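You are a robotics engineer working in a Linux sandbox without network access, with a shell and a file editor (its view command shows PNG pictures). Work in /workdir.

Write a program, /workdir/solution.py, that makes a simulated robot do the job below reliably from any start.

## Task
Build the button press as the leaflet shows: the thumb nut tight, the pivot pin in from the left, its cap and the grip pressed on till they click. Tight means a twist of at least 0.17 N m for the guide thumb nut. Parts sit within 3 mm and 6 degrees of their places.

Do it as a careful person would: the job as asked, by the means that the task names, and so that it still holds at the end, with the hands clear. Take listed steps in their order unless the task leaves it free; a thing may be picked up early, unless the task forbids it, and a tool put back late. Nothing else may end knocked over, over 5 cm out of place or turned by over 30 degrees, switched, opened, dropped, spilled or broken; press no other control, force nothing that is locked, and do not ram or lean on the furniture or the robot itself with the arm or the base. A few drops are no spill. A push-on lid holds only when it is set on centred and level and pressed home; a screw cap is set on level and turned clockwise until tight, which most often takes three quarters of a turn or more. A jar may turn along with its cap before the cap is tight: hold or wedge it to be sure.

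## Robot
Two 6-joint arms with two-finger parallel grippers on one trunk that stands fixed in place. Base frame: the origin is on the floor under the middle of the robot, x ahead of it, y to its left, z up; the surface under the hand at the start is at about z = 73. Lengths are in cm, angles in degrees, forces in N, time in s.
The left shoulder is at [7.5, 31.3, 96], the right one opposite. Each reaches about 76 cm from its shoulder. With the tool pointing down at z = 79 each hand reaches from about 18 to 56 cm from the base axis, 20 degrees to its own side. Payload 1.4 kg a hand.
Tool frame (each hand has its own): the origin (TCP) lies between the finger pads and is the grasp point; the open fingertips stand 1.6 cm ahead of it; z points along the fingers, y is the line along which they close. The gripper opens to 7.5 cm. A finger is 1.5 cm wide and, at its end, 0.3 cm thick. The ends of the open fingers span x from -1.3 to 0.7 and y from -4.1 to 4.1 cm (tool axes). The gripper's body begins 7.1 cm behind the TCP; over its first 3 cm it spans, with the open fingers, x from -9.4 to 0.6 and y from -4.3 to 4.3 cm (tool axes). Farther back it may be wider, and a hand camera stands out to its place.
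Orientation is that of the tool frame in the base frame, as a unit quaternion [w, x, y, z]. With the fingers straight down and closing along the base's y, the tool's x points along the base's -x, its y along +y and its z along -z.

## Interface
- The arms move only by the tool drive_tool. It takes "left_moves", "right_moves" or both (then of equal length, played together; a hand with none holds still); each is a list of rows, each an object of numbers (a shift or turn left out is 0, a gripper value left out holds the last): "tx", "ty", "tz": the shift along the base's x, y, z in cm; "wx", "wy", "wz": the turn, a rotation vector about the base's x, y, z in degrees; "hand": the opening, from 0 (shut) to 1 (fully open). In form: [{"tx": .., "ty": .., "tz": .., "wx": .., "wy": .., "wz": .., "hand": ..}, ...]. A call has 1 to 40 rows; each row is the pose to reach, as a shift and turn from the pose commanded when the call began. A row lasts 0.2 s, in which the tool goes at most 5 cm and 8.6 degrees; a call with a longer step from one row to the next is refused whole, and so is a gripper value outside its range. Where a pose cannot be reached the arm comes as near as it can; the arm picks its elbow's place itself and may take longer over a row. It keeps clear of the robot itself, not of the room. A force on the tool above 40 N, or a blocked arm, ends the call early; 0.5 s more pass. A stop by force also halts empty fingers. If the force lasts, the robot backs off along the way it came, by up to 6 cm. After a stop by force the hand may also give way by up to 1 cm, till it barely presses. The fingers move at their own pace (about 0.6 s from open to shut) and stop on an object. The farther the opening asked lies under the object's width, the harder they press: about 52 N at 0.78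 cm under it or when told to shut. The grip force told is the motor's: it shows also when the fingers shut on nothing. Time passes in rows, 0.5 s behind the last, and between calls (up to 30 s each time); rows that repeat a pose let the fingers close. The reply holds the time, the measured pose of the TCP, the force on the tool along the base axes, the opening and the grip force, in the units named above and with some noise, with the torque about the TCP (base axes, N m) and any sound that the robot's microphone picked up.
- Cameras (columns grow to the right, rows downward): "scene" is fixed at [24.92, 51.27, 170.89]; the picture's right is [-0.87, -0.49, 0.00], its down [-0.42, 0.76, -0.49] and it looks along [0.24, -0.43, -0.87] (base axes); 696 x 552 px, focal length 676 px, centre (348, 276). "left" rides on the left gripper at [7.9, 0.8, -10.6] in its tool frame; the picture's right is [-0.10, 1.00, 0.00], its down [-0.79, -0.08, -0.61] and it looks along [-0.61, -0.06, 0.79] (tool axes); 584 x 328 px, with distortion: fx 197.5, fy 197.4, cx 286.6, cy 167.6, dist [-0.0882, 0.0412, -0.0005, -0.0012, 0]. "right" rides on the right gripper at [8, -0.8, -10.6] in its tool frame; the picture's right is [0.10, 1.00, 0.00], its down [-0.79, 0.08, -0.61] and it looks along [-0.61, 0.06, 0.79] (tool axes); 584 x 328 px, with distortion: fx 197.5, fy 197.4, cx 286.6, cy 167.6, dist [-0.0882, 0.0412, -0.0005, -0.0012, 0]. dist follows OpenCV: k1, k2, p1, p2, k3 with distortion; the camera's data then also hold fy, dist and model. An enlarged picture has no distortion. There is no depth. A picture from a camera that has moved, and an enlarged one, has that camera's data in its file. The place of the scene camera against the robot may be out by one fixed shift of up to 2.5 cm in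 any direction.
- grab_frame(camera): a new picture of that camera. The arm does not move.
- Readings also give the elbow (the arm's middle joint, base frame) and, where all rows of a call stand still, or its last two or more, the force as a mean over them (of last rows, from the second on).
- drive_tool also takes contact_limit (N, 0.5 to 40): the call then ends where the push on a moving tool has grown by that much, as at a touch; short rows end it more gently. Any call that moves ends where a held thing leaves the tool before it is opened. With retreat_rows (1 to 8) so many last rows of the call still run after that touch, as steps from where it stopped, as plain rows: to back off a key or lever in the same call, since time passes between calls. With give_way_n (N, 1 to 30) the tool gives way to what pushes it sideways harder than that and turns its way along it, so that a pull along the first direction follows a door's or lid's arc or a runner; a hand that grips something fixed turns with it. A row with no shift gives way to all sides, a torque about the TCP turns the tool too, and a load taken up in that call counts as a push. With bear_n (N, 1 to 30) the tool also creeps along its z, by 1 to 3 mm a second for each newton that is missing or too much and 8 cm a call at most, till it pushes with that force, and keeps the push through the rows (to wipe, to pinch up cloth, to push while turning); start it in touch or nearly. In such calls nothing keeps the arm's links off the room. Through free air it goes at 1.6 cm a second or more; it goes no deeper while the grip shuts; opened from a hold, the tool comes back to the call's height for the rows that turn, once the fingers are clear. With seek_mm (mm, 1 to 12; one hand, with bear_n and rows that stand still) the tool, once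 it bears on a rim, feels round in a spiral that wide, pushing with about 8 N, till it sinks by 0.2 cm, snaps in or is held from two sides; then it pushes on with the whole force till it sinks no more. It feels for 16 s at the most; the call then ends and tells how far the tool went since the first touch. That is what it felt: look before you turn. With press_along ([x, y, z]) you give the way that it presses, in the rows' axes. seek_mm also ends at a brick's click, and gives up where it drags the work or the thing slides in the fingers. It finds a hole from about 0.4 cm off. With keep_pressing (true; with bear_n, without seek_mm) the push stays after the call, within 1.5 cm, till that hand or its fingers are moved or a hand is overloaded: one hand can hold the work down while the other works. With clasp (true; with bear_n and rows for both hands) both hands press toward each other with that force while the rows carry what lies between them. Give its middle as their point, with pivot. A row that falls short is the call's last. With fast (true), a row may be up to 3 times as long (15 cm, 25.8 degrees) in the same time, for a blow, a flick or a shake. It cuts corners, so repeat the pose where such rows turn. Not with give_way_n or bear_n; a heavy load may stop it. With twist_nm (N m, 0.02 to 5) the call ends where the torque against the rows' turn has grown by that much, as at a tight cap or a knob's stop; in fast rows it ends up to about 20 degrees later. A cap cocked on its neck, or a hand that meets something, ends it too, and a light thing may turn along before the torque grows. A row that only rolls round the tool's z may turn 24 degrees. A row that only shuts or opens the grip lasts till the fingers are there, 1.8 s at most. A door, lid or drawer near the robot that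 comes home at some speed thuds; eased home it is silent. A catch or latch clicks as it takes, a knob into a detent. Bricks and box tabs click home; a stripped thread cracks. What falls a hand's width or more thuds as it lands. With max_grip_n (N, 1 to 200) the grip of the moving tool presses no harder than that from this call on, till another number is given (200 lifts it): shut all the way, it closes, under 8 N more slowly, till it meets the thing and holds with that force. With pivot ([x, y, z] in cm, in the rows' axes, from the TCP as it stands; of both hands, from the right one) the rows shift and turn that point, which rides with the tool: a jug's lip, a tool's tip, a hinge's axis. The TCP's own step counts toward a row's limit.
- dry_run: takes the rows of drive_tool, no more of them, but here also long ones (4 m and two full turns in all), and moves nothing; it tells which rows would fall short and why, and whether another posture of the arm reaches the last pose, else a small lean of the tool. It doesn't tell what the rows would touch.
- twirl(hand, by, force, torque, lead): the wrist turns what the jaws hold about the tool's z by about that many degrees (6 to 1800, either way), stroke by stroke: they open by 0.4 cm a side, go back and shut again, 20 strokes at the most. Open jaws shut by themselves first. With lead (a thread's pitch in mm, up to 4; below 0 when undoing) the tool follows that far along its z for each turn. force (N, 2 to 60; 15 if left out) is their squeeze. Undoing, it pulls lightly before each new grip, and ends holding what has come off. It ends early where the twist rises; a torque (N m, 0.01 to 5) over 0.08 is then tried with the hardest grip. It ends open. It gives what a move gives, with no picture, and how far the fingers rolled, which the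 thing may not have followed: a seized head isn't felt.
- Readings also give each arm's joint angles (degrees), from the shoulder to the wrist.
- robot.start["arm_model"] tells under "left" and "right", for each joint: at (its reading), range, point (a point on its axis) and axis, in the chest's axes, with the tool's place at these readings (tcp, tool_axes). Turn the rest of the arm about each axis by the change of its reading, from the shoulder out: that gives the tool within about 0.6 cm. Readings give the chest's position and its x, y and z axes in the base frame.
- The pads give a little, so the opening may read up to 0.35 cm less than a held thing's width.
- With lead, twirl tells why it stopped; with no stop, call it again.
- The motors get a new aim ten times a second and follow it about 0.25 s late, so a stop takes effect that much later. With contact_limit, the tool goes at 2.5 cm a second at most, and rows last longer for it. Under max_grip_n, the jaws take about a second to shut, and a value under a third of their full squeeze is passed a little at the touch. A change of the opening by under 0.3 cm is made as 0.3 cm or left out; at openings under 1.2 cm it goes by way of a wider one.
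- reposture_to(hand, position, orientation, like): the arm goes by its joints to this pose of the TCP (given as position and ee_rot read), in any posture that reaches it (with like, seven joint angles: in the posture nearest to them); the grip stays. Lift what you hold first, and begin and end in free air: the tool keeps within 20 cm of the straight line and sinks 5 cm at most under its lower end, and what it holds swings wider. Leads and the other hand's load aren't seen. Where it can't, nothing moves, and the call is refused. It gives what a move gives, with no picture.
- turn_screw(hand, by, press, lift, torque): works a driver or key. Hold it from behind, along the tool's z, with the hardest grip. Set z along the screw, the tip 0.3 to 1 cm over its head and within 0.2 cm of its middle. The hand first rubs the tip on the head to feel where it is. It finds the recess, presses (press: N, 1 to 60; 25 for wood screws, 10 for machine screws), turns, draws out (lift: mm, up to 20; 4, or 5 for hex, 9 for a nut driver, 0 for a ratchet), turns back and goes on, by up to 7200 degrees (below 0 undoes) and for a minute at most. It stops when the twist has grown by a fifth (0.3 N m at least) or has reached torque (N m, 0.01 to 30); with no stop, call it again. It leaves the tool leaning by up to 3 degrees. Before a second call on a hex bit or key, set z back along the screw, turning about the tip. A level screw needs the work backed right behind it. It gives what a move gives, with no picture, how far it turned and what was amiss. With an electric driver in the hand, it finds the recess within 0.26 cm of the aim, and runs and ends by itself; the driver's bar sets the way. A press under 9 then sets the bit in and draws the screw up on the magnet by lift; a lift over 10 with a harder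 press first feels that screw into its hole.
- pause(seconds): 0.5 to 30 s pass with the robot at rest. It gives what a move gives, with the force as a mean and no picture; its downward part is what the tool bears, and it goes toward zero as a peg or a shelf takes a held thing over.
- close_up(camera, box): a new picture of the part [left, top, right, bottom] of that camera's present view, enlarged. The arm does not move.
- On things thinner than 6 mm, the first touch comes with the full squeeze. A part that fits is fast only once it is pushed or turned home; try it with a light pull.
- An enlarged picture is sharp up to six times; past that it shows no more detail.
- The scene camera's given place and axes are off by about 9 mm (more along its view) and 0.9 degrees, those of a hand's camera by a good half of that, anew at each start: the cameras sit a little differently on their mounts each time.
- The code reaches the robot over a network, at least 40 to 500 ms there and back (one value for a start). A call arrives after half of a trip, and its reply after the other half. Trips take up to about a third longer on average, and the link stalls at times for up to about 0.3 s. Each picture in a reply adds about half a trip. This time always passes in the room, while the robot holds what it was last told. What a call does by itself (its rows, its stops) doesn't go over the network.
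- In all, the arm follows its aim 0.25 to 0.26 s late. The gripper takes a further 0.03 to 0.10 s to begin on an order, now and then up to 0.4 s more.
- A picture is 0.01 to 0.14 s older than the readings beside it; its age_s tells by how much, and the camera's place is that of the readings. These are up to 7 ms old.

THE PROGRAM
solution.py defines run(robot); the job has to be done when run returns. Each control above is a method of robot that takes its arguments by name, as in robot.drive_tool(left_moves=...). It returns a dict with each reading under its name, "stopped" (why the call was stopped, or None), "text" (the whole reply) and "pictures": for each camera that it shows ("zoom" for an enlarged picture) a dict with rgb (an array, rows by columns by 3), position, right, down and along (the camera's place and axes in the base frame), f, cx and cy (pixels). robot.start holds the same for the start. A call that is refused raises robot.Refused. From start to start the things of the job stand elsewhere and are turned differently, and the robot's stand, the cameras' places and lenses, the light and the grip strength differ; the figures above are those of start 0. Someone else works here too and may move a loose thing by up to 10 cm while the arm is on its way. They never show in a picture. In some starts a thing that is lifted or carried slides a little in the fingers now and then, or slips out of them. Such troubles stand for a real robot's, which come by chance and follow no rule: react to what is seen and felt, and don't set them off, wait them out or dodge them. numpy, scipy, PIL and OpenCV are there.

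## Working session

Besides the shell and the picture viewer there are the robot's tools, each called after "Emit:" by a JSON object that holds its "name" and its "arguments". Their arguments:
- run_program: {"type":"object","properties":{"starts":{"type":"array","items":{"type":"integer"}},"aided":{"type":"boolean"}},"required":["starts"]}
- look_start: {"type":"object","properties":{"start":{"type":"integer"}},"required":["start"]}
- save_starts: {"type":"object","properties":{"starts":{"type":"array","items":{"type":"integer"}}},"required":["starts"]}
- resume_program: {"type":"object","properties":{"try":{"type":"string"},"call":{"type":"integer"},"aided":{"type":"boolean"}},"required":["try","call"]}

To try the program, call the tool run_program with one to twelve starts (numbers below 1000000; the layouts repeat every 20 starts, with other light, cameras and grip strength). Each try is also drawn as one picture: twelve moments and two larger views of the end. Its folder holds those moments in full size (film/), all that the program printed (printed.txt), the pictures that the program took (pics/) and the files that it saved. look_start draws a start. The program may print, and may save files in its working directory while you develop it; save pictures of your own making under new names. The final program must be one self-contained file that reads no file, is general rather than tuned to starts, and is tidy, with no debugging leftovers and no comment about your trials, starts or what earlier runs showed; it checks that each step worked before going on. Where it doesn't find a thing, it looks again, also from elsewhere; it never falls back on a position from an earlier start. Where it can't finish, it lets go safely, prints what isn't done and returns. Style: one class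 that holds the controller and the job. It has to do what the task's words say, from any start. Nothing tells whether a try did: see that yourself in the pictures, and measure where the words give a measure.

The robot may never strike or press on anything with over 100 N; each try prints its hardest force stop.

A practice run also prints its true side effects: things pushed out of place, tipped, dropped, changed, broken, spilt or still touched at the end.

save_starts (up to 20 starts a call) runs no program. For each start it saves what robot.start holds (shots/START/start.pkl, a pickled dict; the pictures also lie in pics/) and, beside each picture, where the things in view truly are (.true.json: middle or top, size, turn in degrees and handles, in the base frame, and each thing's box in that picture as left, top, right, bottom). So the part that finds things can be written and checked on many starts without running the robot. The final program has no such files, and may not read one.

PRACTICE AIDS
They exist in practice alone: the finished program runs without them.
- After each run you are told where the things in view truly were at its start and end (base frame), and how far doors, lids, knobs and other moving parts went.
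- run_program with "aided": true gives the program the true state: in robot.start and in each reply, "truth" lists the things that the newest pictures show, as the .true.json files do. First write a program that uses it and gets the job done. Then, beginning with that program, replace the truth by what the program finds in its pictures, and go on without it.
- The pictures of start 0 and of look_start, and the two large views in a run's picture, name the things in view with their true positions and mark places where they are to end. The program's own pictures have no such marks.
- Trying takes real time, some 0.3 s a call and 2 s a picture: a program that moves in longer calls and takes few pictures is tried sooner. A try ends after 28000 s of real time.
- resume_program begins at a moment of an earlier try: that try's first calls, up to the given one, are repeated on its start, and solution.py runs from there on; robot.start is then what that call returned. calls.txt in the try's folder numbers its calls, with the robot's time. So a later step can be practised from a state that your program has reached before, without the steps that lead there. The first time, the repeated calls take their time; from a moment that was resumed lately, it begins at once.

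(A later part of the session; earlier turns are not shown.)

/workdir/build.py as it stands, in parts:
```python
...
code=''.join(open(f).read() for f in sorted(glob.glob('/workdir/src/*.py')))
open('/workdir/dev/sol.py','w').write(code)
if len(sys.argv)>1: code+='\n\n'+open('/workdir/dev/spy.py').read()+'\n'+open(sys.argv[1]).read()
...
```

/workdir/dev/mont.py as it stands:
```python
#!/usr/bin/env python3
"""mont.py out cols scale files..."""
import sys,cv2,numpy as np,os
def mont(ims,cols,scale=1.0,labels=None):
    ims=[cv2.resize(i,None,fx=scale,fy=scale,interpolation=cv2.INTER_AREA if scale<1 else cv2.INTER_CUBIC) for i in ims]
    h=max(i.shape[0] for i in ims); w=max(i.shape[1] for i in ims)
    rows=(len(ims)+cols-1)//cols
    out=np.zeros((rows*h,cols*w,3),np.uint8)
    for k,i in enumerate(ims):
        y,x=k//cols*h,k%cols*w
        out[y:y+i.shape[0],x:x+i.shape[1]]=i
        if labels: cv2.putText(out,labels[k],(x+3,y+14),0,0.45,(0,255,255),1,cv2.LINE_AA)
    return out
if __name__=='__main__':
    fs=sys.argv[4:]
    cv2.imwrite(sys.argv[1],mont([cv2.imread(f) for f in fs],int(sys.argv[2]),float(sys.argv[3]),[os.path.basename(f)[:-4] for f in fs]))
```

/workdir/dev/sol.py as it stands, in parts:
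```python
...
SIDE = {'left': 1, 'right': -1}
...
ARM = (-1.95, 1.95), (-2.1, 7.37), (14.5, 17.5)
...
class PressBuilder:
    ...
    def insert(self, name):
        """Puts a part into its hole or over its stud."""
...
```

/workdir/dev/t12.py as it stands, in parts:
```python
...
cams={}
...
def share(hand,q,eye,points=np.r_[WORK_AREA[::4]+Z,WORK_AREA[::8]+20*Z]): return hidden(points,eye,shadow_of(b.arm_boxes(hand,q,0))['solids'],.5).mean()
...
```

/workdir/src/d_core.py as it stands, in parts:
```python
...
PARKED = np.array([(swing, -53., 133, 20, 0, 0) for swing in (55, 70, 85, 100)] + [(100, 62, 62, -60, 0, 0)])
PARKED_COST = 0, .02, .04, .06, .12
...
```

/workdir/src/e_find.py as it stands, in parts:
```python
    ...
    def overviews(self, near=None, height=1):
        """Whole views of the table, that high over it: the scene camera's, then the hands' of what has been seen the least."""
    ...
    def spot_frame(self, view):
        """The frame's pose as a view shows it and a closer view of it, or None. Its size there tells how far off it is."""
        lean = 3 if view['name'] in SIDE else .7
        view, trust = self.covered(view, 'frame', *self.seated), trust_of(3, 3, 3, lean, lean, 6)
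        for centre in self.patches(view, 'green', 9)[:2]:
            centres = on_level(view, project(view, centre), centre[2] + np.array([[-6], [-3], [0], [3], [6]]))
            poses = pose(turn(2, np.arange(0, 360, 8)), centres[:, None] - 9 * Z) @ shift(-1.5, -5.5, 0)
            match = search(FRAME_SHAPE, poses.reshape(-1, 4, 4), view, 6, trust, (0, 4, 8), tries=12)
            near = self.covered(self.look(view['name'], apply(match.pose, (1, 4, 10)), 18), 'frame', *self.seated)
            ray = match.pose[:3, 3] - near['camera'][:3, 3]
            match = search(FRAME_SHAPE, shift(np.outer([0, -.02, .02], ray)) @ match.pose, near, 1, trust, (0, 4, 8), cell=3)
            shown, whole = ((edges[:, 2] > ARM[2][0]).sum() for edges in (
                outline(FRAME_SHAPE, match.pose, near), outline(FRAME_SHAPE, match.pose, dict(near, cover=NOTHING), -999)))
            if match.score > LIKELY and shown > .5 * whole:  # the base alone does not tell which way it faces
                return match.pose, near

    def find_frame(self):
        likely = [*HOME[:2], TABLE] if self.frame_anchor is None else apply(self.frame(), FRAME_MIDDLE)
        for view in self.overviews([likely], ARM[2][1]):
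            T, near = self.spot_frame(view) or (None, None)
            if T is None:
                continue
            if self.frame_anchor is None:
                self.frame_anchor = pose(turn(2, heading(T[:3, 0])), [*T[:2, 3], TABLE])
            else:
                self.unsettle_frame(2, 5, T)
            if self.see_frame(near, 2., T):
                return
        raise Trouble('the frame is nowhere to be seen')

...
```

```bash
cd /workdir; tail -22 runs/078_start297/log.txt | cut -c1-170; cat dev/show.py | head -20; cd dev; python show.py 078_start297 4 .6 26 27 28 29 30 31 32 33
```

```text
   v5 scene frame FAILED 0.15 [0. 0. 0. 0. 0. 0.]
   v8 right frame ok 0.63 [ 0.05  0.2   0.02  0.03 -0.01 -0.3 ]
   v9 right frame ok 0.67 [-0.3   0.19 -0.07 -0.01 -0.03 -0.43]
   v10 right frame ok 0.62 [ 0.33 -0.16  0.07 -0.12 -0.12 -0.  ]
   v11 right frame ok 0.68 [ 0.06  0.05 -0.04 -0.02 -0.   -0.11]
   v12 right frame ok 0.62 [-0.1   0.09  0.03  0.01 -0.06 -0.13]
   v14 left frame ok 0.56 [ 0.22 -0.5   0.02 -0.    0.    0.69]
   v16 left frame ok 0.55 [ 0.    0.07 -0.25  0.16 -0.08  0.01]
   v17 left frame ok 0.54 [ 0.01 -0.01  0.07 -0.04 -0.07 -0.02]
   v18 left frame ok 0.59 [-0.    0.    0.05  0.01 -0.03 -0.02]
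   v19 left frame ok 0.54 [-0.02  0.04 -0.    0.   -0.01 -0.06]
   v20 scene frame FAILED 0.19 [0. 0. 0. 0. 0. 0.]
   v25 right frame ok 0.71 [-0.08 -0.2  -0.02 -0.02 -0.04 -0.05]
[#43 t=118 real=162 cpu=52] find_frame [] None
[#43 t=118 real=162 cpu=52] take_bearings [] None
   v26 scene frame FAILED 0.19 [0. 0. 0. 0. 0. 0.]
   v31 right frame ok 0.42 [-0.35  0.45  0.03 -0.03  0.05  0.48]
[#51 t=145 real=210 cpu=71] find_frame [] None
   v32 scene frame FAILED 0.14 [0. 0. 0. 0. 0. 0.]
   v37 right frame ok 0.56 [-0.12 -0.36 -0.03 -0.01 -0.07  0.15]
[#59 t=171 real=261 cpu=90] find_frame [] None
[#59 t=171 real=261 cpu=90] END
#!/usr/bin/env python3
"""show.py rundir cols scale ids... -> /tmp/a.png with fitted outlines (id 'r12' = raw)"""
import sys,pickle,cv2,numpy as np,glob
from mont import mont
d=sorted(glob.glob('/workdir/runs/'+sys.argv[1]+'*'))[-1];S=pickle.load(open(d+'/shots.pkl','rb'));ims=[];lab=[]
for a in sys.argv[4:]:
    n=int(a.lstrip('r'));s=S[n];im=cv2.imread(f"{d}/v/{s['n']:03d}.png");F=sorted(s['fits'].values(),key=lambda f:-f[0])[:3]
    if a[0]!='r':
        for (sc,uv,_),col in zip(F,[(0,255,255),(255,0,255),(255,255,0)]):
            for u in uv: cv2.circle(im,tuple(np.round(u*16).astype(int)),14,col,-1,cv2.LINE_AA,4)
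    ims.append(cv2.resize(im,None,fx=584/im.shape[1],fy=584/im.shape[1],interpolation=cv2.INTER_AREA) if im.shape[1]!=584 else im);lab.append(f"{s['n']} {s['name']} {s['by']} "+' '.join(f'{f[0]:.2f}' for f in F))
cv2.imwrite('/tmp/a.png',mont(ims,int(sys.argv[2]),float(sys.argv[3]),lab))
```

View /tmp/a.png

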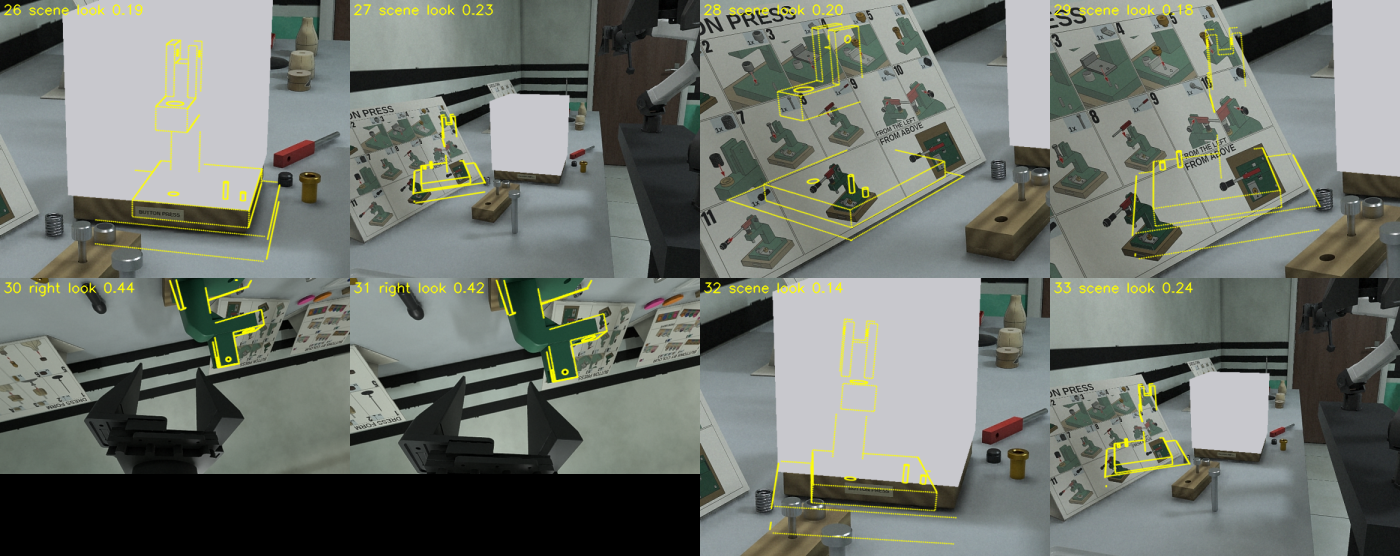

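```bash
cd /workdir; python - <<'E'
import sys
sys.path.insert(0,'/workdir/dev'); from ed import *
sub('''            shown, whole = ((edges[:, 2] > ARM[2][0]).sum() for edges in (
''','''            shown, whole = (np.bincount(edges[:, 2] > ARM[2][0], minlength=2) for edges in (
''')
sub('''shown > .5 * whole:  # the base alone does not tell which way it faces''','''(shown > whole * [.3, .5]).all():  # its base or its top alone may match wrongly''')
sub("self.overviews([likely], ARM[2][1])","self.overviews([likely], 13)")
E
grep -n "def spot_frame" -A30 src/e_find.py; python build.py dev/full.py; cd dev; python - <<'E'
from t12 import *
for n,c in sorted(cams.items()):
    eye=np.array(c['position'])
    for hand in SIDE:
        sh=np.array([share(hand,q,eye) for q in PARKED*[SIDE[hand],1,1,1,1,1]])
        if np.argmin(sh+PARKED_COST)==4: print(n,hand,eye.round(),sh)
E
```

```text
46:    def spot_frame(self, view):
47-        """The frame's pose as a view shows it and a closer view of it, or None. Its size there tells how far off it is."""
48-        lean = 3 if view['name'] in SIDE else .7
49-        view, trust = self.covered(view, 'frame', *self.seated), trust_of(3, 3, 3, lean, lean, 6)
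50-        for centre in self.patches(view, 'green', 9)[:2]:
51-            centres = on_level(view, project(view, centre), centre[2] + np.array([[-6], [-3], [0], [3], [6]]))
52-            poses = pose(turn(2, np.arange(0, 360, 8)), centres[:, None] - 9 * Z) @ shift(-1.5, -5.5, 0)
53-            match = search(FRAME_SHAPE, poses.reshape(-1, 4, 4), view, 6, trust, (0, 4, 8), tries=12)
54-            near = self.covered(self.look(view['name'], apply(match.pose, (1, 4, 10)), 18), 'frame', *self.seated)
55-            ray = match.pose[:3, 3] - near['camera'][:3, 3]
56-            match = search(FRAME_SHAPE, shift(np.outer([0, -.02, .02], ray)) @ match.pose, near, 1, trust, (0, 4, 8), cell=3)
57-            shown, whole = (np.bincount(edges[:, 2] > ARM[2][0], minlength=2) for edges in (
58-                outline(FRAME_SHAPE, match.pose, near), outline(FRAME_SHAPE, match.pose, dict(near, cover=NOTHING), -999)))
59-            if match.score > LIKELY and (shown > whole * [.3, .5]).all():  # its base or its top alone may match wrongly
60-                return match.pose, near
61-
62-    def find_frame(self):
63-        likely = [*HOME[:2], TABLE] if self.frame_anchor is None else apply(self.frame(), FRAME_MIDDLE)
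64-        for view in self.overviews([likely], 13):
65-            T, near = self.spot_frame(view) or (None, None)
66-            if T is None:
67-                continue
68-            if self.frame_anchor is None:
69-                self.frame_anchor = pose(turn(2, heading(T[:3, 0])), [*T[:2, 3], TABLE])
70-            else:
71-                self.unsettle_frame(2, 5, T)
72-            if self.see_frame(near, 2., T):
73-                return
74-        raise Trouble('the frame is nowhere to be seen')
75-
76-    def fixtures_in(self, view):
211
18 left [-49.  84. 203.] [0.34 0.34 0.32 0.31 0.  ]
134 left [-51.  73. 204.] [0.31 0.31 0.31 0.31 0.  ]
168 right [-21. -70. 175.] [0.37 0.31 0.24 0.19 0.  ]
250 left [ -1.  69. 144.] [0.82 0.68 0.39 0.13 0.  ]
270 right [-26. -58. 194.] [0.21 0.17 0.15 0.14 0.  ]
281 right [-30. -58. 176.] [0.44 0.45 0.42 0.38 0.02]
301 right [-16. -45. 141.] [0.87 0.94 0.99 0.98 0.03]
```

Emit:
{"name": "run_program", "arguments": {"starts": [301,18,134,168,250], "aided": true}}

```text
start 301: the program ran to its end; ended at 2128 s after 1162 calls; force stops 0; side effects: none; picture: runs/079_start301/film.png
truly, at the start (base frame, cm): press frame middle [51.7, -5.7, 85.1], turned -13.0 degrees; lower die middle [53.2, 13.9, 76.4], turned -87.0 degrees; guide bush middle [45.1, 13.9, 74.8], turned -98.0 degrees; press ram middle [41.1, 29.5, 78.0], turned -163.0 degrees; press lever middle [35.7, -30.1, 74.0], turned 11.0 degrees; pivot pin middle [53.0, 19.4, 77.0], turned -87.0 degrees; edge guide middle [73.7, -26.5, 74.1], turned -77.0 degrees; pivot cap middle [52.7, -29.3, 73.8], turned 89.0 degrees; lever grip middle [46.2, -32.4, 74.4], turned 27.0 degrees; guide thumb nut middle [61.5, -23.9, 73.9],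 turned -149.0 degrees; pink coat button middle [61.2, 53.2, 74.2], turned 146.0 degrees; blue coat button middle [61.3, 57.5, 74.2], turned -82.0 degrees
truly, at the end (base frame, cm): press frame middle [48.2, -7.5, 85.1], turned -80.0 degrees; lower die middle [43.7, -6.5, 78.9], turned 30.0 degrees; guide bush middle [43.6, -6.5, 89.5], turned -125.0 degrees; return spring middle [43.6, -6.4, 92.5], turned 100.0 degrees; press ram middle [43.6, -6.5, 89.7], turned 154.0 degrees; press lever middle [41.7, -6.8, 95.7], turned -80.0 degrees; pivot pin middle [49.1, -5.4, 95.7], turned 10.0 degrees; edge guide middle [44.9, -12.6, 79.8], turned -80.0 degrees; pivot cap middle [49.7, -8.3, 95.7], turned 10.0 degrees; lever grip middle [32.9, -8.5, 95.6], turned -80.0 degrees; guide thumb nut middle [44.9, -13.0, 80.2], turned -94.0 degrees
The press is built.

start 18: the program ran to its end; ended at 1950 s after 954 calls; force stops 0; side effects: none; picture: runs/079_start18/film.png
truly, at the start (base frame, cm): press frame middle [53.6, -2.4, 85.1], turned -102.0 degrees; lower die middle [49.3, 17.4, 76.4], turned -82.0 degrees; guide bush middle [36.8, 33.0, 74.8], turned 23.0 degrees; return spring middle [46.7, 36.9, 74.2], turned -70.0 degrees; press ram middle [51.6, 29.2, 78.0], turned -165.0 degrees; press lever middle [39.0, -27.8, 74.0], turned 2.0 degrees; pivot pin middle [48.6, 22.8, 77.0], turned -82.0 degrees; edge guide middle [60.3, -23.8, 74.1], turned -103.0 degrees; pivot cap middle [44.7, -29.8, 73.8], turned 30.0 degrees; lever grip middle [51.6, -43.5, 74.4], turned 59.0 degrees; guide thumb nut middle [32.1, -35.0, 73.9], turned -27.0 degrees; torn waist middle [39.0, -76.0, 74.7], turned -90.0 degrees; die block middle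 [48.6, 22.8, 74.6], turned -82.0 degrees; pink coat button middle [61.2, 58.2, 74.2], turned 146.0 degrees
truly, at the end (base frame, cm): press frame middle [46.7, -5.5, 85.1], turned -83.0 degrees; lower die middle [42.3, -4.3, 78.9], turned -106.0 degrees; guide bush middle [42.3, -4.3, 89.5], turned 12.0 degrees; return spring middle [42.2, -4.3, 92.5], turned -92.0 degrees; press ram middle [42.2, -4.2, 89.7], turned 152.0 degrees; press lever middle [40.3, -4.5, 95.7], turned -83.0 degrees; pivot pin middle [47.8, -3.6, 95.7], turned 7.0 degrees; edge guide middle [43.0, -10.6, 79.8], turned -83.0 degrees; pivot cap middle [48.2, -6.5, 95.7], turned 7.0 degrees; lever grip middle [31.4, -5.6, 95.6], turned -83.0 degrees; guide thumb nut middle [43.1, -10.9, 80.2], turned 21.0 degrees
The press is built.

start 134: the program ran to its end; ended at 2017 s after 1125 calls; force stops 0; side effects: none; picture: runs/079_start134/film.png
truly, at the start (base frame, cm): press frame middle [39.9, -15.8, 85.1], turned 90.0 degrees; lower die middle [56.9, 1.6, 76.4], turned -69.0 degrees; guide bush middle [30.8, 3.9, 74.8], turned 50.0 degrees; return spring middle [58.7, -20.1, 74.2], turned -87.0 degrees; press ram middle [46.0, 15.4, 78.0], turned 76.0 degrees; press lever middle [32.2, -38.7, 74.0], turned -23.0 degrees; pivot pin middle [54.9, 6.8, 77.0], turned -69.0 degrees; edge guide middle [42.8, -52.5, 74.1], turned 37.0 degrees; pivot cap middle [44.7, -32.0, 73.8], turned 20.0 degrees; lever grip middle [58.6, -60.3, 74.4], turned 104.0 degrees; guide thumb nut middle [61.8, -33.5, 73.9], turned 48.0 degrees; die block middle [54.9, 6.8, 74.6], turned -69.0 degrees
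truly, at the end (base frame, cm): press frame middle [45.3, -15.6, 85.1], turned -90.0 degrees; lower die middle [41.0, -13.9, 78.9], turned 75.0 degrees; guide bush middle [41.0, -13.9, 89.5], turned -6.0 degrees; return spring middle [40.8, -13.9, 92.5], turned -98.0 degrees; press ram middle [40.9, -13.9, 89.7], turned 53.0 degrees; press lever middle [39.0, -14.0, 95.7], turned -90.0 degrees; pivot pin middle [46.5, -13.7, 95.7], turned 0.0 degrees; edge guide middle [40.9, -20.2, 79.8], turned -90.0 degrees; pivot cap middle [46.6, -16.7, 95.7], turned 0.0 degrees; lever grip middle [30.0, -14.0, 95.6], turned 91.0 degrees; guide thumb nut middle [41.0, -20.5, 80.2], turned 100.0 degrees
Trying again, as the left hand was stopped on its way
The press is built.

start 168: the program ran to its end; ended at 1893 s after 1021 calls; force stops 0; side effects: none; picture: runs/079_start168/film.png
truly, at the start (base frame, cm): press frame middle [53.9, 0.5, 85.1], turned -90.0 degrees; lower die middle [53.8, 25.8, 76.4], turned -57.0 degrees; guide bush middle [68.0, 18.2, 74.8], turned 65.0 degrees; return spring middle [33.0, 36.1, 74.2], turned -37.0 degrees; press ram middle [43.0, 35.0, 78.0], turned 120.0 degrees; press lever middle [34.7, -15.4, 74.0], turned 28.0 degrees; pivot pin middle [50.9, 30.4, 77.0], turned -57.0 degrees; edge guide middle [55.4, -22.5, 74.1], turned -77.0 degrees; pivot cap middle [61.3, -16.2, 73.8], turned 31.0 degrees; lever grip middle [42.0, -30.2, 74.4], turned 123.0 degrees; guide thumb nut middle [45.2, -18.1, 73.9], turned -73.0 degrees; die block middle [50.9, 30.4, 74.6], turned -57.0 degrees; torn waist middle [39.0, -71.0, 74.7], turned -90.0 degrees; new waist middle [50.0, -71.0, 74.7], turned -90.0 degrees
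truly, at the end (base frame, cm): press frame middle [45.2, -7.3, 85.1], turned -91.0 degrees; lower die middle [41.0, -5.4, 78.9], turned -102.0 degrees; guide bush middle [41.0, -5.4, 89.5], turned 27.0 degrees; return spring middle [40.8, -5.4, 92.5], turned -77.0 degrees; press ram middle [40.9, -5.4, 89.7], turned 65.0 degrees; press lever middle [39.0, -5.5, 95.7], turned -90.0 degrees; pivot pin middle [46.6, -5.5, 95.7], turned -1.0 degrees; edge guide middle [40.8, -11.8, 79.8], turned -90.0 degrees; pivot cap middle [46.5, -8.4, 95.7], turned -1.0 degrees; lever grip middle [30.0, -5.4, 95.6], turned -94.0 degrees; guide thumb nut middle [40.9, -12.1, 80.2], turned -45.0 degrees
The press is built.

start 250: the program ran to its end; ended at 2189 s after 1118 calls; force stops 0; side effects: none; picture: runs/079_start250/film.png
truly, at the start (base frame, cm): press frame middle [60.0, -12.8, 85.1], turned -9.0 degrees; lower die middle [55.7, 10.9, 76.4], turned -82.0 degrees; guide bush middle [39.9, 30.4, 74.8], turned 153.0 degrees; return spring middle [42.3, 12.7, 74.2], turned 146.0 degrees; press ram middle [32.1, 29.3, 78.0], turned -123.0 degrees; press lever middle [34.5, -27.6, 74.0], turned 0.0 degrees; pivot pin middle [54.9, 16.4, 77.0], turned -82.0 degrees; edge guide middle [42.1, -13.2, 74.1], turned -92.0 degrees; pivot cap middle [31.7, -5.8, 73.8], turned -27.0 degrees; lever grip middle [45.9, -31.4, 74.4], turned -54.0 degrees; guide thumb nut middle [40.9, -22.7, 73.9], turned 36.0 degrees; die block middle [54.9, 16.4, 74.6], turned -82.0 degrees
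truly, at the end (base frame, cm): press frame middle [49.1, -9.0, 85.1], turned -88.0 degrees; lower die middle [44.8, -7.4, 78.9], turned -1.0 degrees; guide bush middle [44.8, -7.4, 89.5], turned 123.0 degrees; return spring middle [44.8, -7.4, 92.5], turned 113.0 degrees; press ram middle [44.8, -7.4, 89.7], turned -165.0 degrees; press lever middle [42.8, -7.5, 95.7], turned -88.0 degrees; pivot pin middle [50.4, -7.0, 95.7], turned 2.0 degrees; edge guide middle [45.0, -13.6, 79.8], turned -88.0 degrees; pivot cap middle [50.5, -10.0, 95.7], turned 2.0 degrees; lever grip middle [33.8, -7.9, 95.6], turned -90.0 degrees; guide thumb nut middle [45.1, -14.0, 80.2], turned 137.0 degrees
The press is built.
```

```bash
cd /workdir; grep -n -B14 -A8 "TROUBLE.*stopped on its way" runs/079_start134/log.txt | cut -c1-330 | head -60; for r in runs/079_*; do echo $r $(grep -c "^   ! " $r/log.txt); grep "^   ! " $r/log.txt | grep -v "heard: snap\|twist" | cut -c1-200; done
```

```text
593-   v485 right focus grip True 0.57 [-0.42  0.12 -0.12 -1.66 -0.95 -0.  ]
594-[#1048 t=1859 real=2336 cpu=283] see_seated ['grip'] True
595-   v486 left frame ok 0.70 [ 0. -0. -0. -0. -0.  0.]
596-   settle in 4 [0.14 0.23 0.29 0.18 0.1  0.1 ]
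597-   v487 left frame ok 0.61 [-0.   -0.   -0.01 -0.   -0.    0.  ]
598-   v488 left focus grip True 0.82 [-0.15  0.15 -0.15 -0.6  -0.58 -0.  ]
599-[#1065 t=1894 real=2367 cpu=285] see_seated ['grip'] True
600-   v489 right frame ok 0.67 [-0.  0.  0.  0. -0.  0.]
601-   v490 right focus grip True 0.77 [-0.14  0.18 -0.01 -0.27 -0.4  -0.  ]
602-[#1070 t=1912 real=2377 cpu=287] see_seated ['grip'] True
603-   ! #1073 drive_tool None ['left hand out of reach, approached as far as the arm can: row 9 (row 9: the arm would meet the other arm; short by 1.0 cm and 2.0 degrees)']
604-   ! #1075 drive_tool None ['left hand out of reach, approached as far as the arm can: row 1 (row 1: the arm would meet the other arm; short by 0.8 cm and 1.0 degrees)']
605-   ! #1077 drive_tool None ['left hand out of reach, approached as far as the arm can: row 1 (row 1: the arm would meet the other arm; short by 0.9 cm and 1.0 degrees)']
606-[#1078 t=1933 real=2389 cpu=287] CHECKPOINT fail_travel_1078 call 1078
607:[#1078 t=1933 real=2389 cpu=287] centre_lever TROUBLE the left hand was stopped on its way
608:[#1078 t=1933 real=2389 cpu=287] TROUBLE grip the left hand was stopped on its way
609-[#1078 t=1933 real=2389 cpu=287] recover [Trouble('the left hand was stopped on its way')] None
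610-   v491 scene frame ok 0.54 [-0.  0. -0.  0.  0. -0.]
611-   v493 block loose 0.79 [ 0.02  0.   -0.11]
612-[#1083 t=1944 real=2401 cpu=289] survey 3 pics; sought [] errors {'block': 2.2} frame [ 45.5  -14.12 -87.44] ([45.3, -15.6], -90.0, 0)
613-[#1083 t=1944 real=2401 cpu=289] STEP grip
614-   v494 right frame ok 0.64 [-0. -0.  0. -0. -0. -0.]
615-   v495 right focus grip True 0.70 [-0.14  0.18  0.02  0.25 -0.65 -0.  ]
616-[#1086 t=1950 real=2406 cpu=290] see_seated ['grip'] True
runs/079_start134 8
   ! #518 drive_tool stopped in row 3 (right hand): the torque grew by the amount asked; the commanded pose is now the measured one ['stopped in row 3 (right hand): the torque grew by the amount asked
   ! #521 drive_tool stopped in row 5 (right hand): the torque grew by the amount asked; the commanded pose is now the measured one ['stopped in row 5 (right hand): the torque grew by the amount asked
   ! #524 drive_tool stopped in row 3 (right hand): the torque grew by the amount asked; the commanded pose is now the measured one ['stopped in row 3 (right hand): the torque grew by the amount asked
   ! #1073 drive_tool None ['left hand out of reach, approached as far as the arm can: row 9 (row 9: the arm would meet the other arm; short by 1.0 cm and 2.0 degrees)']
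   ! #1075 drive_tool None ['left hand out of reach, approached as far as the arm can: row 1 (row 1: the arm would meet the other arm; short by 0.8 cm and 1.0 degrees)']
   ! #1077 drive_tool None ['left hand out of reach, approached as far as the arm can: row 1 (row 1: the arm would meet the other arm; short by 0.9 cm and 1.0 degrees)']
runs/079_start168 5
   ! #453 drive_tool stopped in row 3 (right hand): the torque grew by the amount asked; the commanded pose is now the measured one ['stopped in row 3 (right hand): the torque grew by the amount asked
   ! #456 drive_tool stopped in row 3 (right hand): the torque grew by the amount asked; the commanded pose is now the measured one ['stopped in row 3 (right hand): the torque grew by the amount asked
   ! #459 drive_tool stopped in row 3 (right hand): the torque grew by the amount asked; the commanded pose is now the measured one ['stopped in row 3 (right hand): the torque grew by the amount asked
runs/079_start18 5
   ! #410 drive_tool stopped in row 7 (right hand): the torque grew by the amount asked; the commanded pose is now the measured one ['stopped in row 7 (right hand): the torque grew by the amount asked
   ! #413 drive_tool stopped in row 3 (right hand): the torque grew by the amount asked; the commanded pose is now the measured one ['stopped in row 3 (right hand): the torque grew by the amount asked
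   ! #417 drive_tool stopped in row 3 (right hand): the torque grew by the amount asked; the commanded pose is now the measured one ['stopped in row 3 (right hand): the torque grew by the amount asked
runs/079_start250 5
   ! #530 drive_tool stopped in row 6 (right hand): the torque grew by the amount asked; the commanded pose is now the measured one ['stopped in row 6 (right hand): the torque grew by the amount asked
   ! #533 drive_tool stopped in row 4 (right hand): the torque grew by the amount asked; the commanded pose is now the measured one ['stopped in row 4 (right hand): the torque grew by the amount asked
   ! #537 drive_tool stopped in row 3 (right hand): the torque grew by the amount asked; the commanded pose is now the measured one ['stopped in row 3 (right hand): the torque grew by the amount asked
runs/079_start301 6
   ! #101 drive_tool stopped in row 7 (right hand): the arm was blocked; the commanded pose is now the measured one ['stopped in row 7 (right hand): the arm was blocked; the commanded pose is now the 
   ! #531 drive_tool stopped in row 3 (right hand): the torque grew by the amount asked; the commanded pose is now the measured one ['stopped in row 3 (right hand): the torque grew by the amount asked
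   ! #534 drive_tool stopped in row 4 (right hand): the torque grew by the amount asked; the commanded pose is now the measured one ['stopped in row 4 (right hand): the torque grew by the amount asked
   ! #537 drive_tool stopped in row 3 (right hand): the torque grew by the amount asked; the commanded pose is now the measured one ['stopped in row 3 (right hand): the torque grew by the amount asked
```

```bash
cd /workdir; grep -n -B6 -A8 "#101 drive_tool" runs/079_start301/log.txt | cut -c1-230; ls shots | sort -n | tr '\n' ' '; du -sh shots runs; df -h /workdir | tail -1
```

```text
33-   v70 cap loose 0.61 [ 0.08 -0.01 -0.03]
34-[#93 t=184 real=217 cpu=57] survey 12 pics; sought [] errors {'block': 2.3, 'pin': 2.3, 'die': 2.3, 'lever': 2.7, 'ram': 2.0, 'grip': 3.0, 'nut': 3.4, 'guide': 4.1, 'bush': 1.9, 'cap': 3.1, 'spring': 2.8} frame [ 50.98  -7.95 -
35-[#93 t=184 real=218 cpu=58] haul from [ 50.98  -7.95 -15.66] ([51.7, -5.7], -13.0, 0) to [ 47.11  -8.94 -84.41] 16
36-[#93 t=184 real=218 cpu=58]   grasp right [ 0.   5.5 21. ] tilt 30.0 spin 180.0 16 to [ 47.11  -8.94 -84.41] effort 0.78
37-   v71 right frame ok 0.66 [-0.04 -0.08 -0.01  0.02  0.04 -0.06]
38-   drag True off [-0.5 -0.6  0.2  1.1 -0.6  0.8] lead [-0.6 -6.5 -1.6 -6.8 -2.4 -5. ] F [ 0. -0. 14.] [-0.1 -0.2 -1.3] gap 3.93
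39:   ! #101 drive_tool stopped in row 7 (right hand): the arm was blocked; the commanded pose is now the measured one ['stopped in row 7 (right hand): the arm was blocked; the commanded pose is now the measured one']
40-   drag False off [-0.  -1.2  0.1  1.2  0.2  0.3] lead [ 0.   0.2  0.2 -0.2 -0.1 -0.1] F [-0. -1. 14.] [-0.5 -0.1 -1.3] gap 3.8
41-[#105 t=220 real=241 cpu=59] hauled [ 47.96  -9.9  -65.77] ([48.8, -7.8], -61.0, 0)
42-   v72 scene frame ok 0.66 [ 0.05 -0.16  0.01  0.11  0.01  1.5 ]
43-   v74 block loose 0.83 [ 0.    0.02 -0.08]
44-   v75 pin loose 0.73 [0.02 0.02 0.02]
45-   v76 die loose 0.71 [ 0.    0.01 -0.03]
46-   v77 ram loose 0.81 [0.05 0.07 0.03]
47-   v78 grip loose 0.74 [-0.1   0.01  0.05]
0 1 2 3 4 5 6 7 8 9 10 11 12 13 14 15 16 17 18 19 67M	shots
72G	runs
/dev/vda        252G   74G  7.7G  91% /
```

Emit:
{"name": "save_starts", "arguments": {"starts": [400,401,402,403,404,405,406,407,408,409,410,411,412,413,414,415,416,417,418,419]}}

```text
shots/400: start.pkl, pics/000_scene.true.json, pics/000_right.true.json, pics/000_left.true.json
shots/401: start.pkl, pics/000_scene.true.json, pics/000_right.true.json, pics/000_left.true.json
shots/402: start.pkl, pics/000_scene.true.json, pics/000_right.true.json, pics/000_left.true.json
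shots/403: start.pkl, pics/000_scene.true.json, pics/000_right.true.json, pics/000_left.true.json
shots/404: start.pkl, pics/000_scene.true.json, pics/000_right.true.json, pics/000_left.true.json
shots/405: start.pkl, pics/000_scene.true.json, pics/000_right.true.json, pics/000_left.true.json
shots/406: start.pkl, pics/000_scene.true.json, pics/000_right.true.json, pics/000_left.true.json
shots/407: start.pkl, pics/000_scene.true.json, pics/000_right.true.json, pics/000_left.true.json
shots/408: start.pkl, pics/000_scene.true.json, pics/000_right.true.json, pics/000_left.true.json
shots/409: start.pkl, pics/000_scene.true.json, pics/000_right.true.json, pics/000_left.true.json
shots/410: start.pkl, pics/000_scene.true.json, pics/000_right.true.json, pics/000_left.true.json
shots/411: start.pkl, pics/000_scene.true.json, pics/000_right.true.json, pics/000_left.true.json
shots/412: start.pkl, pics/000_scene.true.json, pics/000_right.true.json, pics/000_left.true.json
shots/413: start.pkl, pics/000_scene.true.json, pics/000_right.true.json, pics/000_left.true.json
shots/414: start.pkl, pics/000_scene.true.json, pics/000_right.true.json, pics/000_left.true.json
shots/415: start.pkl, pics/000_scene.true.json, pics/000_right.true.json, pics/000_left.true.json
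shots/416: start.pkl, pics/000_scene.true.json, pics/000_right.true.json, pics/000_left.true.json
shots/417: start.pkl, pics/000_scene.true.json, pics/000_right.true.json, pics/000_left.true.json
shots/418: start.pkl, pics/000_scene.true.json, pics/000_right.true.json, pics/000_left.true.json
shots/419: start.pkl, pics/000_scene.true.json, pics/000_right.true.json, pics/000_left.true.json
```

```bash
cd /workdir/runs; du -sh 074_start289 079_start18; for d in 0[0-5]*_start* 06[0-6]_start*; do find "$d/v" -name '*.png' -delete 2>/dev/null; find "$d/pics" -name '*_zoom.png' -delete 2>/dev/null; done; du -sh /workdir/runs; df -h /workdir | tail -1
```

```text
156M	074_start289
318M	079_start18
20G	/workdir/runs
/dev/vda        252G   22G   60G  27% /
```

Emit:
{"name": "save_starts", "arguments": {"starts": [420,421,422,423,424,425,426,427,428,429,430,431,432,433,434,435,436,437,438,439]}}

```text
shots/420: start.pkl, pics/000_scene.true.json, pics/000_right.true.json, pics/000_left.true.json
shots/421: start.pkl, pics/000_scene.true.json, pics/000_right.true.json, pics/000_left.true.json
shots/422: start.pkl, pics/000_scene.true.json, pics/000_right.true.json, pics/000_left.true.json
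shots/423: start.pkl, pics/000_scene.true.json, pics/000_right.true.json, pics/000_left.true.json
shots/424: start.pkl, pics/000_scene.true.json, pics/000_right.true.json, pics/000_left.true.json
shots/425: start.pkl, pics/000_scene.true.json, pics/000_right.true.json, pics/000_left.true.json
shots/426: start.pkl, pics/000_scene.true.json, pics/000_right.true.json, pics/000_left.true.json
shots/427: start.pkl, pics/000_scene.true.json, pics/000_right.true.json, pics/000_left.true.json
shots/428: start.pkl, pics/000_scene.true.json, pics/000_right.true.json, pics/000_left.true.json
shots/429: start.pkl, pics/000_scene.true.json, pics/000_right.true.json, pics/000_left.true.json
shots/430: start.pkl, pics/000_scene.true.json, pics/000_right.true.json, pics/000_left.true.json
shots/431: start.pkl, pics/000_scene.true.json, pics/000_right.true.json, pics/000_left.true.json
shots/432: start.pkl, pics/000_scene.true.json, pics/000_right.true.json, pics/000_left.true.json
shots/433: start.pkl, pics/000_scene.true.json, pics/000_right.true.json, pics/000_left.true.json
shots/434: start.pkl, pics/000_scene.true.json, pics/000_right.true.json, pics/000_left.true.json
shots/435: start.pkl, pics/000_scene.true.json, pics/000_right.true.json, pics/000_left.true.json
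shots/436: start.pkl, pics/000_scene.true.json, pics/000_right.true.json, pics/000_left.true.json
shots/437: start.pkl, pics/000_scene.true.json, pics/000_right.true.json, pics/000_left.true.json
shots/438: start.pkl, pics/000_scene.true.json, pics/000_right.true.json, pics/000_left.true.json
shots/439: start.pkl, pics/000_scene.true.json, pics/000_right.true.json, pics/000_left.true.json
```

Emit:
{"name": "save_starts", "arguments": {"starts": [440,441,442,443,444,445,446,447,448,449,450,451,452,453,454,455,456,457,458,459]}}

```text
shots/440: start.pkl, pics/000_scene.true.json, pics/000_right.true.json, pics/000_left.true.json
shots/441: start.pkl, pics/000_scene.true.json, pics/000_right.true.json, pics/000_left.true.json
shots/442: start.pkl, pics/000_scene.true.json, pics/000_right.true.json, pics/000_left.true.json
shots/443: start.pkl, pics/000_scene.true.json, pics/000_right.true.json, pics/000_left.true.json
shots/444: start.pkl, pics/000_scene.true.json, pics/000_right.true.json, pics/000_left.true.json
shots/445: start.pkl, pics/000_scene.true.json, pics/000_right.true.json, pics/000_left.true.json
shots/446: start.pkl, pics/000_scene.true.json, pics/000_right.true.json, pics/000_left.true.json
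shots/447: start.pkl, pics/000_scene.true.json, pics/000_right.true.json, pics/000_left.true.json
shots/448: start.pkl, pics/000_scene.true.json, pics/000_right.true.json, pics/000_left.true.json
shots/449: start.pkl, pics/000_scene.true.json, pics/000_right.true.json, pics/000_left.true.json
shots/450: start.pkl, pics/000_scene.true.json, pics/000_right.true.json, pics/000_left.true.json
shots/451: start.pkl, pics/000_scene.true.json, pics/000_right.true.json, pics/000_left.true.json
shots/452: start.pkl, pics/000_scene.true.json, pics/000_right.true.json, pics/000_left.true.json
shots/453: start.pkl, pics/000_scene.true.json, pics/000_right.true.json, pics/000_left.true.json
shots/454: start.pkl, pics/000_scene.true.json, pics/000_right.true.json, pics/000_left.true.json
shots/455: start.pkl, pics/000_scene.true.json, pics/000_right.true.json, pics/000_left.true.json
shots/456: start.pkl, pics/000_scene.true.json, pics/000_right.true.json, pics/000_left.true.json
shots/457: start.pkl, pics/000_scene.true.json, pics/000_right.true.json, pics/000_left.true.json
shots/458: start.pkl, pics/000_scene.true.json, pics/000_right.true.json, pics/000_left.true.json
shots/459: start.pkl, pics/000_scene.true.json, pics/000_right.true.json, pics/000_left.true.json
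```

Emit:
{"name": "save_starts", "arguments": {"starts": [460,461,462,463,464,465,466,467,468,469,470,471,472,473,474,475,476,477,478,479]}}

```text
shots/460: start.pkl, pics/000_scene.true.json, pics/000_right.true.json, pics/000_left.true.json
shots/461: start.pkl, pics/000_scene.true.json, pics/000_right.true.json, pics/000_left.true.json
shots/462: start.pkl, pics/000_scene.true.json, pics/000_right.true.json, pics/000_left.true.json
shots/463: start.pkl, pics/000_scene.true.json, pics/000_right.true.json, pics/000_left.true.json
shots/464: start.pkl, pics/000_scene.true.json, pics/000_right.true.json, pics/000_left.true.json
shots/465: start.pkl, pics/000_scene.true.json, pics/000_right.true.json, pics/000_left.true.json
shots/466: start.pkl, pics/000_scene.true.json, pics/000_right.true.json, pics/000_left.true.json
shots/467: start.pkl, pics/000_scene.true.json, pics/000_right.true.json, pics/000_left.true.json
shots/468: start.pkl, pics/000_scene.true.json, pics/000_right.true.json, pics/000_left.true.json
shots/469: start.pkl, pics/000_scene.true.json, pics/000_right.true.json, pics/000_left.true.json
shots/470: start.pkl, pics/000_scene.true.json, pics/000_right.true.json, pics/000_left.true.json
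shots/471: start.pkl, pics/000_scene.true.json, pics/000_right.true.json, pics/000_left.true.json
shots/472: start.pkl, pics/000_scene.true.json, pics/000_right.true.json, pics/000_left.true.json
shots/473: start.pkl, pics/000_scene.true.json, pics/000_right.true.json, pics/000_left.true.json
shots/474: start.pkl, pics/000_scene.true.json, pics/000_right.true.json, pics/000_left.true.json
shots/475: start.pkl, pics/000_scene.true.json, pics/000_right.true.json, pics/000_left.true.json
shots/476: start.pkl, pics/000_scene.true.json, pics/000_right.true.json, pics/000_left.true.json
shots/477: start.pkl, pics/000_scene.true.json, pics/000_right.true.json, pics/000_left.true.json
shots/478: start.pkl, pics/000_scene.true.json, pics/000_right.true.json, pics/000_left.true.json
shots/479: start.pkl, pics/000_scene.true.json, pics/000_right.true.json, pics/000_left.true.json
```

Emit:
{"name": "save_starts", "arguments": {"starts": [480,481,482,483,484,485,486,487,488,489,490,491,492,493,494,495,496,497,498,499]}}

```text
shots/480: start.pkl, pics/000_scene.true.json, pics/000_right.true.json, pics/000_left.true.json
shots/481: start.pkl, pics/000_scene.true.json, pics/000_right.true.json, pics/000_left.true.json
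shots/482: start.pkl, pics/000_scene.true.json, pics/000_right.true.json, pics/000_left.true.json
shots/483: start.pkl, pics/000_scene.true.json, pics/000_right.true.json, pics/000_left.true.json
shots/484: start.pkl, pics/000_scene.true.json, pics/000_right.true.json, pics/000_left.true.json
shots/485: start.pkl, pics/000_scene.true.json, pics/000_right.true.json, pics/000_left.true.json
shots/486: start.pkl, pics/000_scene.true.json, pics/000_right.true.json, pics/000_left.true.json
shots/487: start.pkl, pics/000_scene.true.json, pics/000_right.true.json, pics/000_left.true.json
shots/488: start.pkl, pics/000_scene.true.json, pics/000_right.true.json, pics/000_left.true.json
shots/489: start.pkl, pics/000_scene.true.json, pics/000_right.true.json, pics/000_left.true.json
shots/490: start.pkl, pics/000_scene.true.json, pics/000_right.true.json, pics/000_left.true.json
shots/491: start.pkl, pics/000_scene.true.json, pics/000_right.true.json, pics/000_left.true.json
shots/492: start.pkl, pics/000_scene.true.json, pics/000_right.true.json, pics/000_left.true.json
shots/493: start.pkl, pics/000_scene.true.json, pics/000_right.true.json, pics/000_left.true.json
shots/494: start.pkl, pics/000_scene.true.json, pics/000_right.true.json, pics/000_left.true.json
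shots/495: start.pkl, pics/000_scene.true.json, pics/000_right.true.json, pics/000_left.true.json
shots/496: start.pkl, pics/000_scene.true.json, pics/000_right.true.json, pics/000_left.true.json
shots/497: start.pkl, pics/000_scene.true.json, pics/000_right.true.json, pics/000_left.true.json
shots/498: start.pkl, pics/000_scene.true.json, pics/000_right.true.json, pics/000_left.true.json
shots/499: start.pkl, pics/000_scene.true.json, pics/000_right.true.json, pics/000_left.true.json
```

Emit:
{"name": "save_starts", "arguments": {"starts": [500,501,502,503,504,505,506,507,508,509,510,511,512,513,514,515,516,517,518,519]}}

```text
shots/500: start.pkl, pics/000_scene.true.json, pics/000_right.true.json, pics/000_left.true.json
shots/501: start.pkl, pics/000_scene.true.json, pics/000_right.true.json, pics/000_left.true.json
shots/502: start.pkl, pics/000_scene.true.json, pics/000_right.true.json, pics/000_left.true.json
shots/503: start.pkl, pics/000_scene.true.json, pics/000_right.true.json, pics/000_left.true.json
shots/504: start.pkl, pics/000_scene.true.json, pics/000_right.true.json, pics/000_left.true.json
shots/505: start.pkl, pics/000_scene.true.json, pics/000_right.true.json, pics/000_left.true.json
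shots/506: start.pkl, pics/000_scene.true.json, pics/000_right.true.json, pics/000_left.true.json
shots/507: start.pkl, pics/000_scene.true.json, pics/000_right.true.json, pics/000_left.true.json
shots/508: start.pkl, pics/000_scene.true.json, pics/000_right.true.json, pics/000_left.true.json
shots/509: start.pkl, pics/000_scene.true.json, pics/000_right.true.json, pics/000_left.true.json
shots/510: start.pkl, pics/000_scene.true.json, pics/000_right.true.json, pics/000_left.true.json
shots/511: start.pkl, pics/000_scene.true.json, pics/000_right.true.json, pics/000_left.true.json
shots/512: start.pkl, pics/000_scene.true.json, pics/000_right.true.json, pics/000_left.true.json
shots/513: start.pkl, pics/000_scene.true.json, pics/000_right.true.json, pics/000_left.true.json
shots/514: start.pkl, pics/000_scene.true.json, pics/000_right.true.json, pics/000_left.true.json
shots/515: start.pkl, pics/000_scene.true.json, pics/000_right.true.json, pics/000_left.true.json
shots/516: start.pkl, pics/000_scene.true.json, pics/000_right.true.json, pics/000_left.true.json
shots/517: start.pkl, pics/000_scene.true.json, pics/000_right.true.json, pics/000_left.true.json
shots/518: start.pkl, pics/000_scene.true.json, pics/000_right.true.json, pics/000_left.true.json
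shots/519: start.pkl, pics/000_scene.true.json, pics/000_right.true.json, pics/000_left.true.json
```

Emit:
{"name": "save_starts", "arguments": {"starts": [520,521,522,523,524,525,526,527,528,529,530,531,532,533,534,535,536,537,538,539]}}

```text
shots/520: start.pkl, pics/000_scene.true.json, pics/000_right.true.json, pics/000_left.true.json
shots/521: start.pkl, pics/000_scene.true.json, pics/000_right.true.json, pics/000_left.true.json
shots/522: start.pkl, pics/000_scene.true.json, pics/000_right.true.json, pics/000_left.true.json
shots/523: start.pkl, pics/000_scene.true.json, pics/000_right.true.json, pics/000_left.true.json
shots/524: start.pkl, pics/000_scene.true.json, pics/000_right.true.json, pics/000_left.true.json
shots/525: start.pkl, pics/000_scene.true.json, pics/000_right.true.json, pics/000_left.true.json
shots/526: start.pkl, pics/000_scene.true.json, pics/000_right.true.json, pics/000_left.true.json
shots/527: start.pkl, pics/000_scene.true.json, pics/000_right.true.json, pics/000_left.true.json
shots/528: start.pkl, pics/000_scene.true.json, pics/000_right.true.json, pics/000_left.true.json
shots/529: start.pkl, pics/000_scene.true.json, pics/000_right.true.json, pics/000_left.true.json
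shots/530: start.pkl, pics/000_scene.true.json, pics/000_right.true.json, pics/000_left.true.json
shots/531: start.pkl, pics/000_scene.true.json, pics/000_right.true.json, pics/000_left.true.json
shots/532: start.pkl, pics/000_scene.true.json, pics/000_right.true.json, pics/000_left.true.json
shots/533: start.pkl, pics/000_scene.true.json, pics/000_right.true.json, pics/000_left.true.json
shots/534: start.pkl, pics/000_scene.true.json, pics/000_right.true.json, pics/000_left.true.json
shots/535: start.pkl, pics/000_scene.true.json, pics/000_right.true.json, pics/000_left.true.json
shots/536: start.pkl, pics/000_scene.true.json, pics/000_right.true.json, pics/000_left.true.json
shots/537: start.pkl, pics/000_scene.true.json, pics/000_right.true.json, pics/000_left.true.json
shots/538: start.pkl, pics/000_scene.true.json, pics/000_right.true.json, pics/000_left.true.json
shots/539: start.pkl, pics/000_scene.true.json, pics/000_right.true.json, pics/000_left.true.json
```

Emit:
{"name": "save_starts", "arguments": {"starts": [540,541,542,543,544,545,546,547,548,549,550,551,552,553,554,555,556,557,558,559]}}

```text
shots/540: start.pkl, pics/000_scene.true.json, pics/000_right.true.json, pics/000_left.true.json
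shots/541: start.pkl, pics/000_scene.true.json, pics/000_right.true.json, pics/000_left.true.json
shots/542: start.pkl, pics/000_scene.true.json, pics/000_right.true.json, pics/000_left.true.json
shots/543: start.pkl, pics/000_scene.true.json, pics/000_right.true.json, pics/000_left.true.json
shots/544: start.pkl, pics/000_scene.true.json, pics/000_right.true.json, pics/000_left.true.json
shots/545: start.pkl, pics/000_scene.true.json, pics/000_right.true.json, pics/000_left.true.json
shots/546: start.pkl, pics/000_scene.true.json, pics/000_right.true.json, pics/000_left.true.json
shots/547: start.pkl, pics/000_scene.true.json, pics/000_right.true.json, pics/000_left.true.json
shots/548: start.pkl, pics/000_scene.true.json, pics/000_right.true.json, pics/000_left.true.json
shots/549: start.pkl, pics/000_scene.true.json, pics/000_right.true.json, pics/000_left.true.json
shots/550: start.pkl, pics/000_scene.true.json, pics/000_right.true.json, pics/000_left.true.json
shots/551: start.pkl, pics/000_scene.true.json, pics/000_right.true.json, pics/000_left.true.json
shots/552: start.pkl, pics/000_scene.true.json, pics/000_right.true.json, pics/000_left.true.json
shots/553: start.pkl, pics/000_scene.true.json, pics/000_right.true.json, pics/000_left.true.json
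shots/554: start.pkl, pics/000_scene.true.json, pics/000_right.true.json, pics/000_left.true.json
shots/555: start.pkl, pics/000_scene.true.json, pics/000_right.true.json, pics/000_left.true.json
shots/556: start.pkl, pics/000_scene.true.json, pics/000_right.true.json, pics/000_left.true.json
shots/557: start.pkl, pics/000_scene.true.json, pics/000_right.true.json, pics/000_left.true.json
shots/558: start.pkl, pics/000_scene.true.json, pics/000_right.true.json, pics/000_left.true.json
shots/559: start.pkl, pics/000_scene.true.json, pics/000_right.true.json, pics/000_left.true.json
```

Emit:
{"name": "save_starts", "arguments": {"starts": [560,561,562,563,564,565,566,567,568,569,570,571,572,573,574,575,576,577,578,579]}}

```text
shots/560: start.pkl, pics/000_scene.true.json, pics/000_right.true.json, pics/000_left.true.json
shots/561: start.pkl, pics/000_scene.true.json, pics/000_right.true.json, pics/000_left.true.json
shots/562: start.pkl, pics/000_scene.true.json, pics/000_right.true.json, pics/000_left.true.json
shots/563: start.pkl, pics/000_scene.true.json, pics/000_right.true.json, pics/000_left.true.json
shots/564: start.pkl, pics/000_scene.true.json, pics/000_right.true.json, pics/000_left.true.json
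shots/565: start.pkl, pics/000_scene.true.json, pics/000_right.true.json, pics/000_left.true.json
shots/566: start.pkl, pics/000_scene.true.json, pics/000_right.true.json, pics/000_left.true.json
shots/567: start.pkl, pics/000_scene.true.json, pics/000_right.true.json, pics/000_left.true.json
shots/568: start.pkl, pics/000_scene.true.json, pics/000_right.true.json, pics/000_left.true.json
shots/569: start.pkl, pics/000_scene.true.json, pics/000_right.true.json, pics/000_left.true.json
shots/570: start.pkl, pics/000_scene.true.json, pics/000_right.true.json, pics/000_left.true.json
shots/571: start.pkl, pics/000_scene.true.json, pics/000_right.true.json, pics/000_left.true.json
shots/572: start.pkl, pics/000_scene.true.json, pics/000_right.true.json, pics/000_left.true.json
shots/573: start.pkl, pics/000_scene.true.json, pics/000_right.true.json, pics/000_left.true.json
shots/574: start.pkl, pics/000_scene.true.json, pics/000_right.true.json, pics/000_left.true.json
shots/575: start.pkl, pics/000_scene.true.json, pics/000_right.true.json, pics/000_left.true.json
shots/576: start.pkl, pics/000_scene.true.json, pics/000_right.true.json, pics/000_left.true.json
shots/577: start.pkl, pics/000_scene.true.json, pics/000_right.true.json, pics/000_left.true.json
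shots/578: start.pkl, pics/000_scene.true.json, pics/000_right.true.json, pics/000_left.true.json
shots/579: start.pkl, pics/000_scene.true.json, pics/000_right.true.json, pics/000_left.true.json
```

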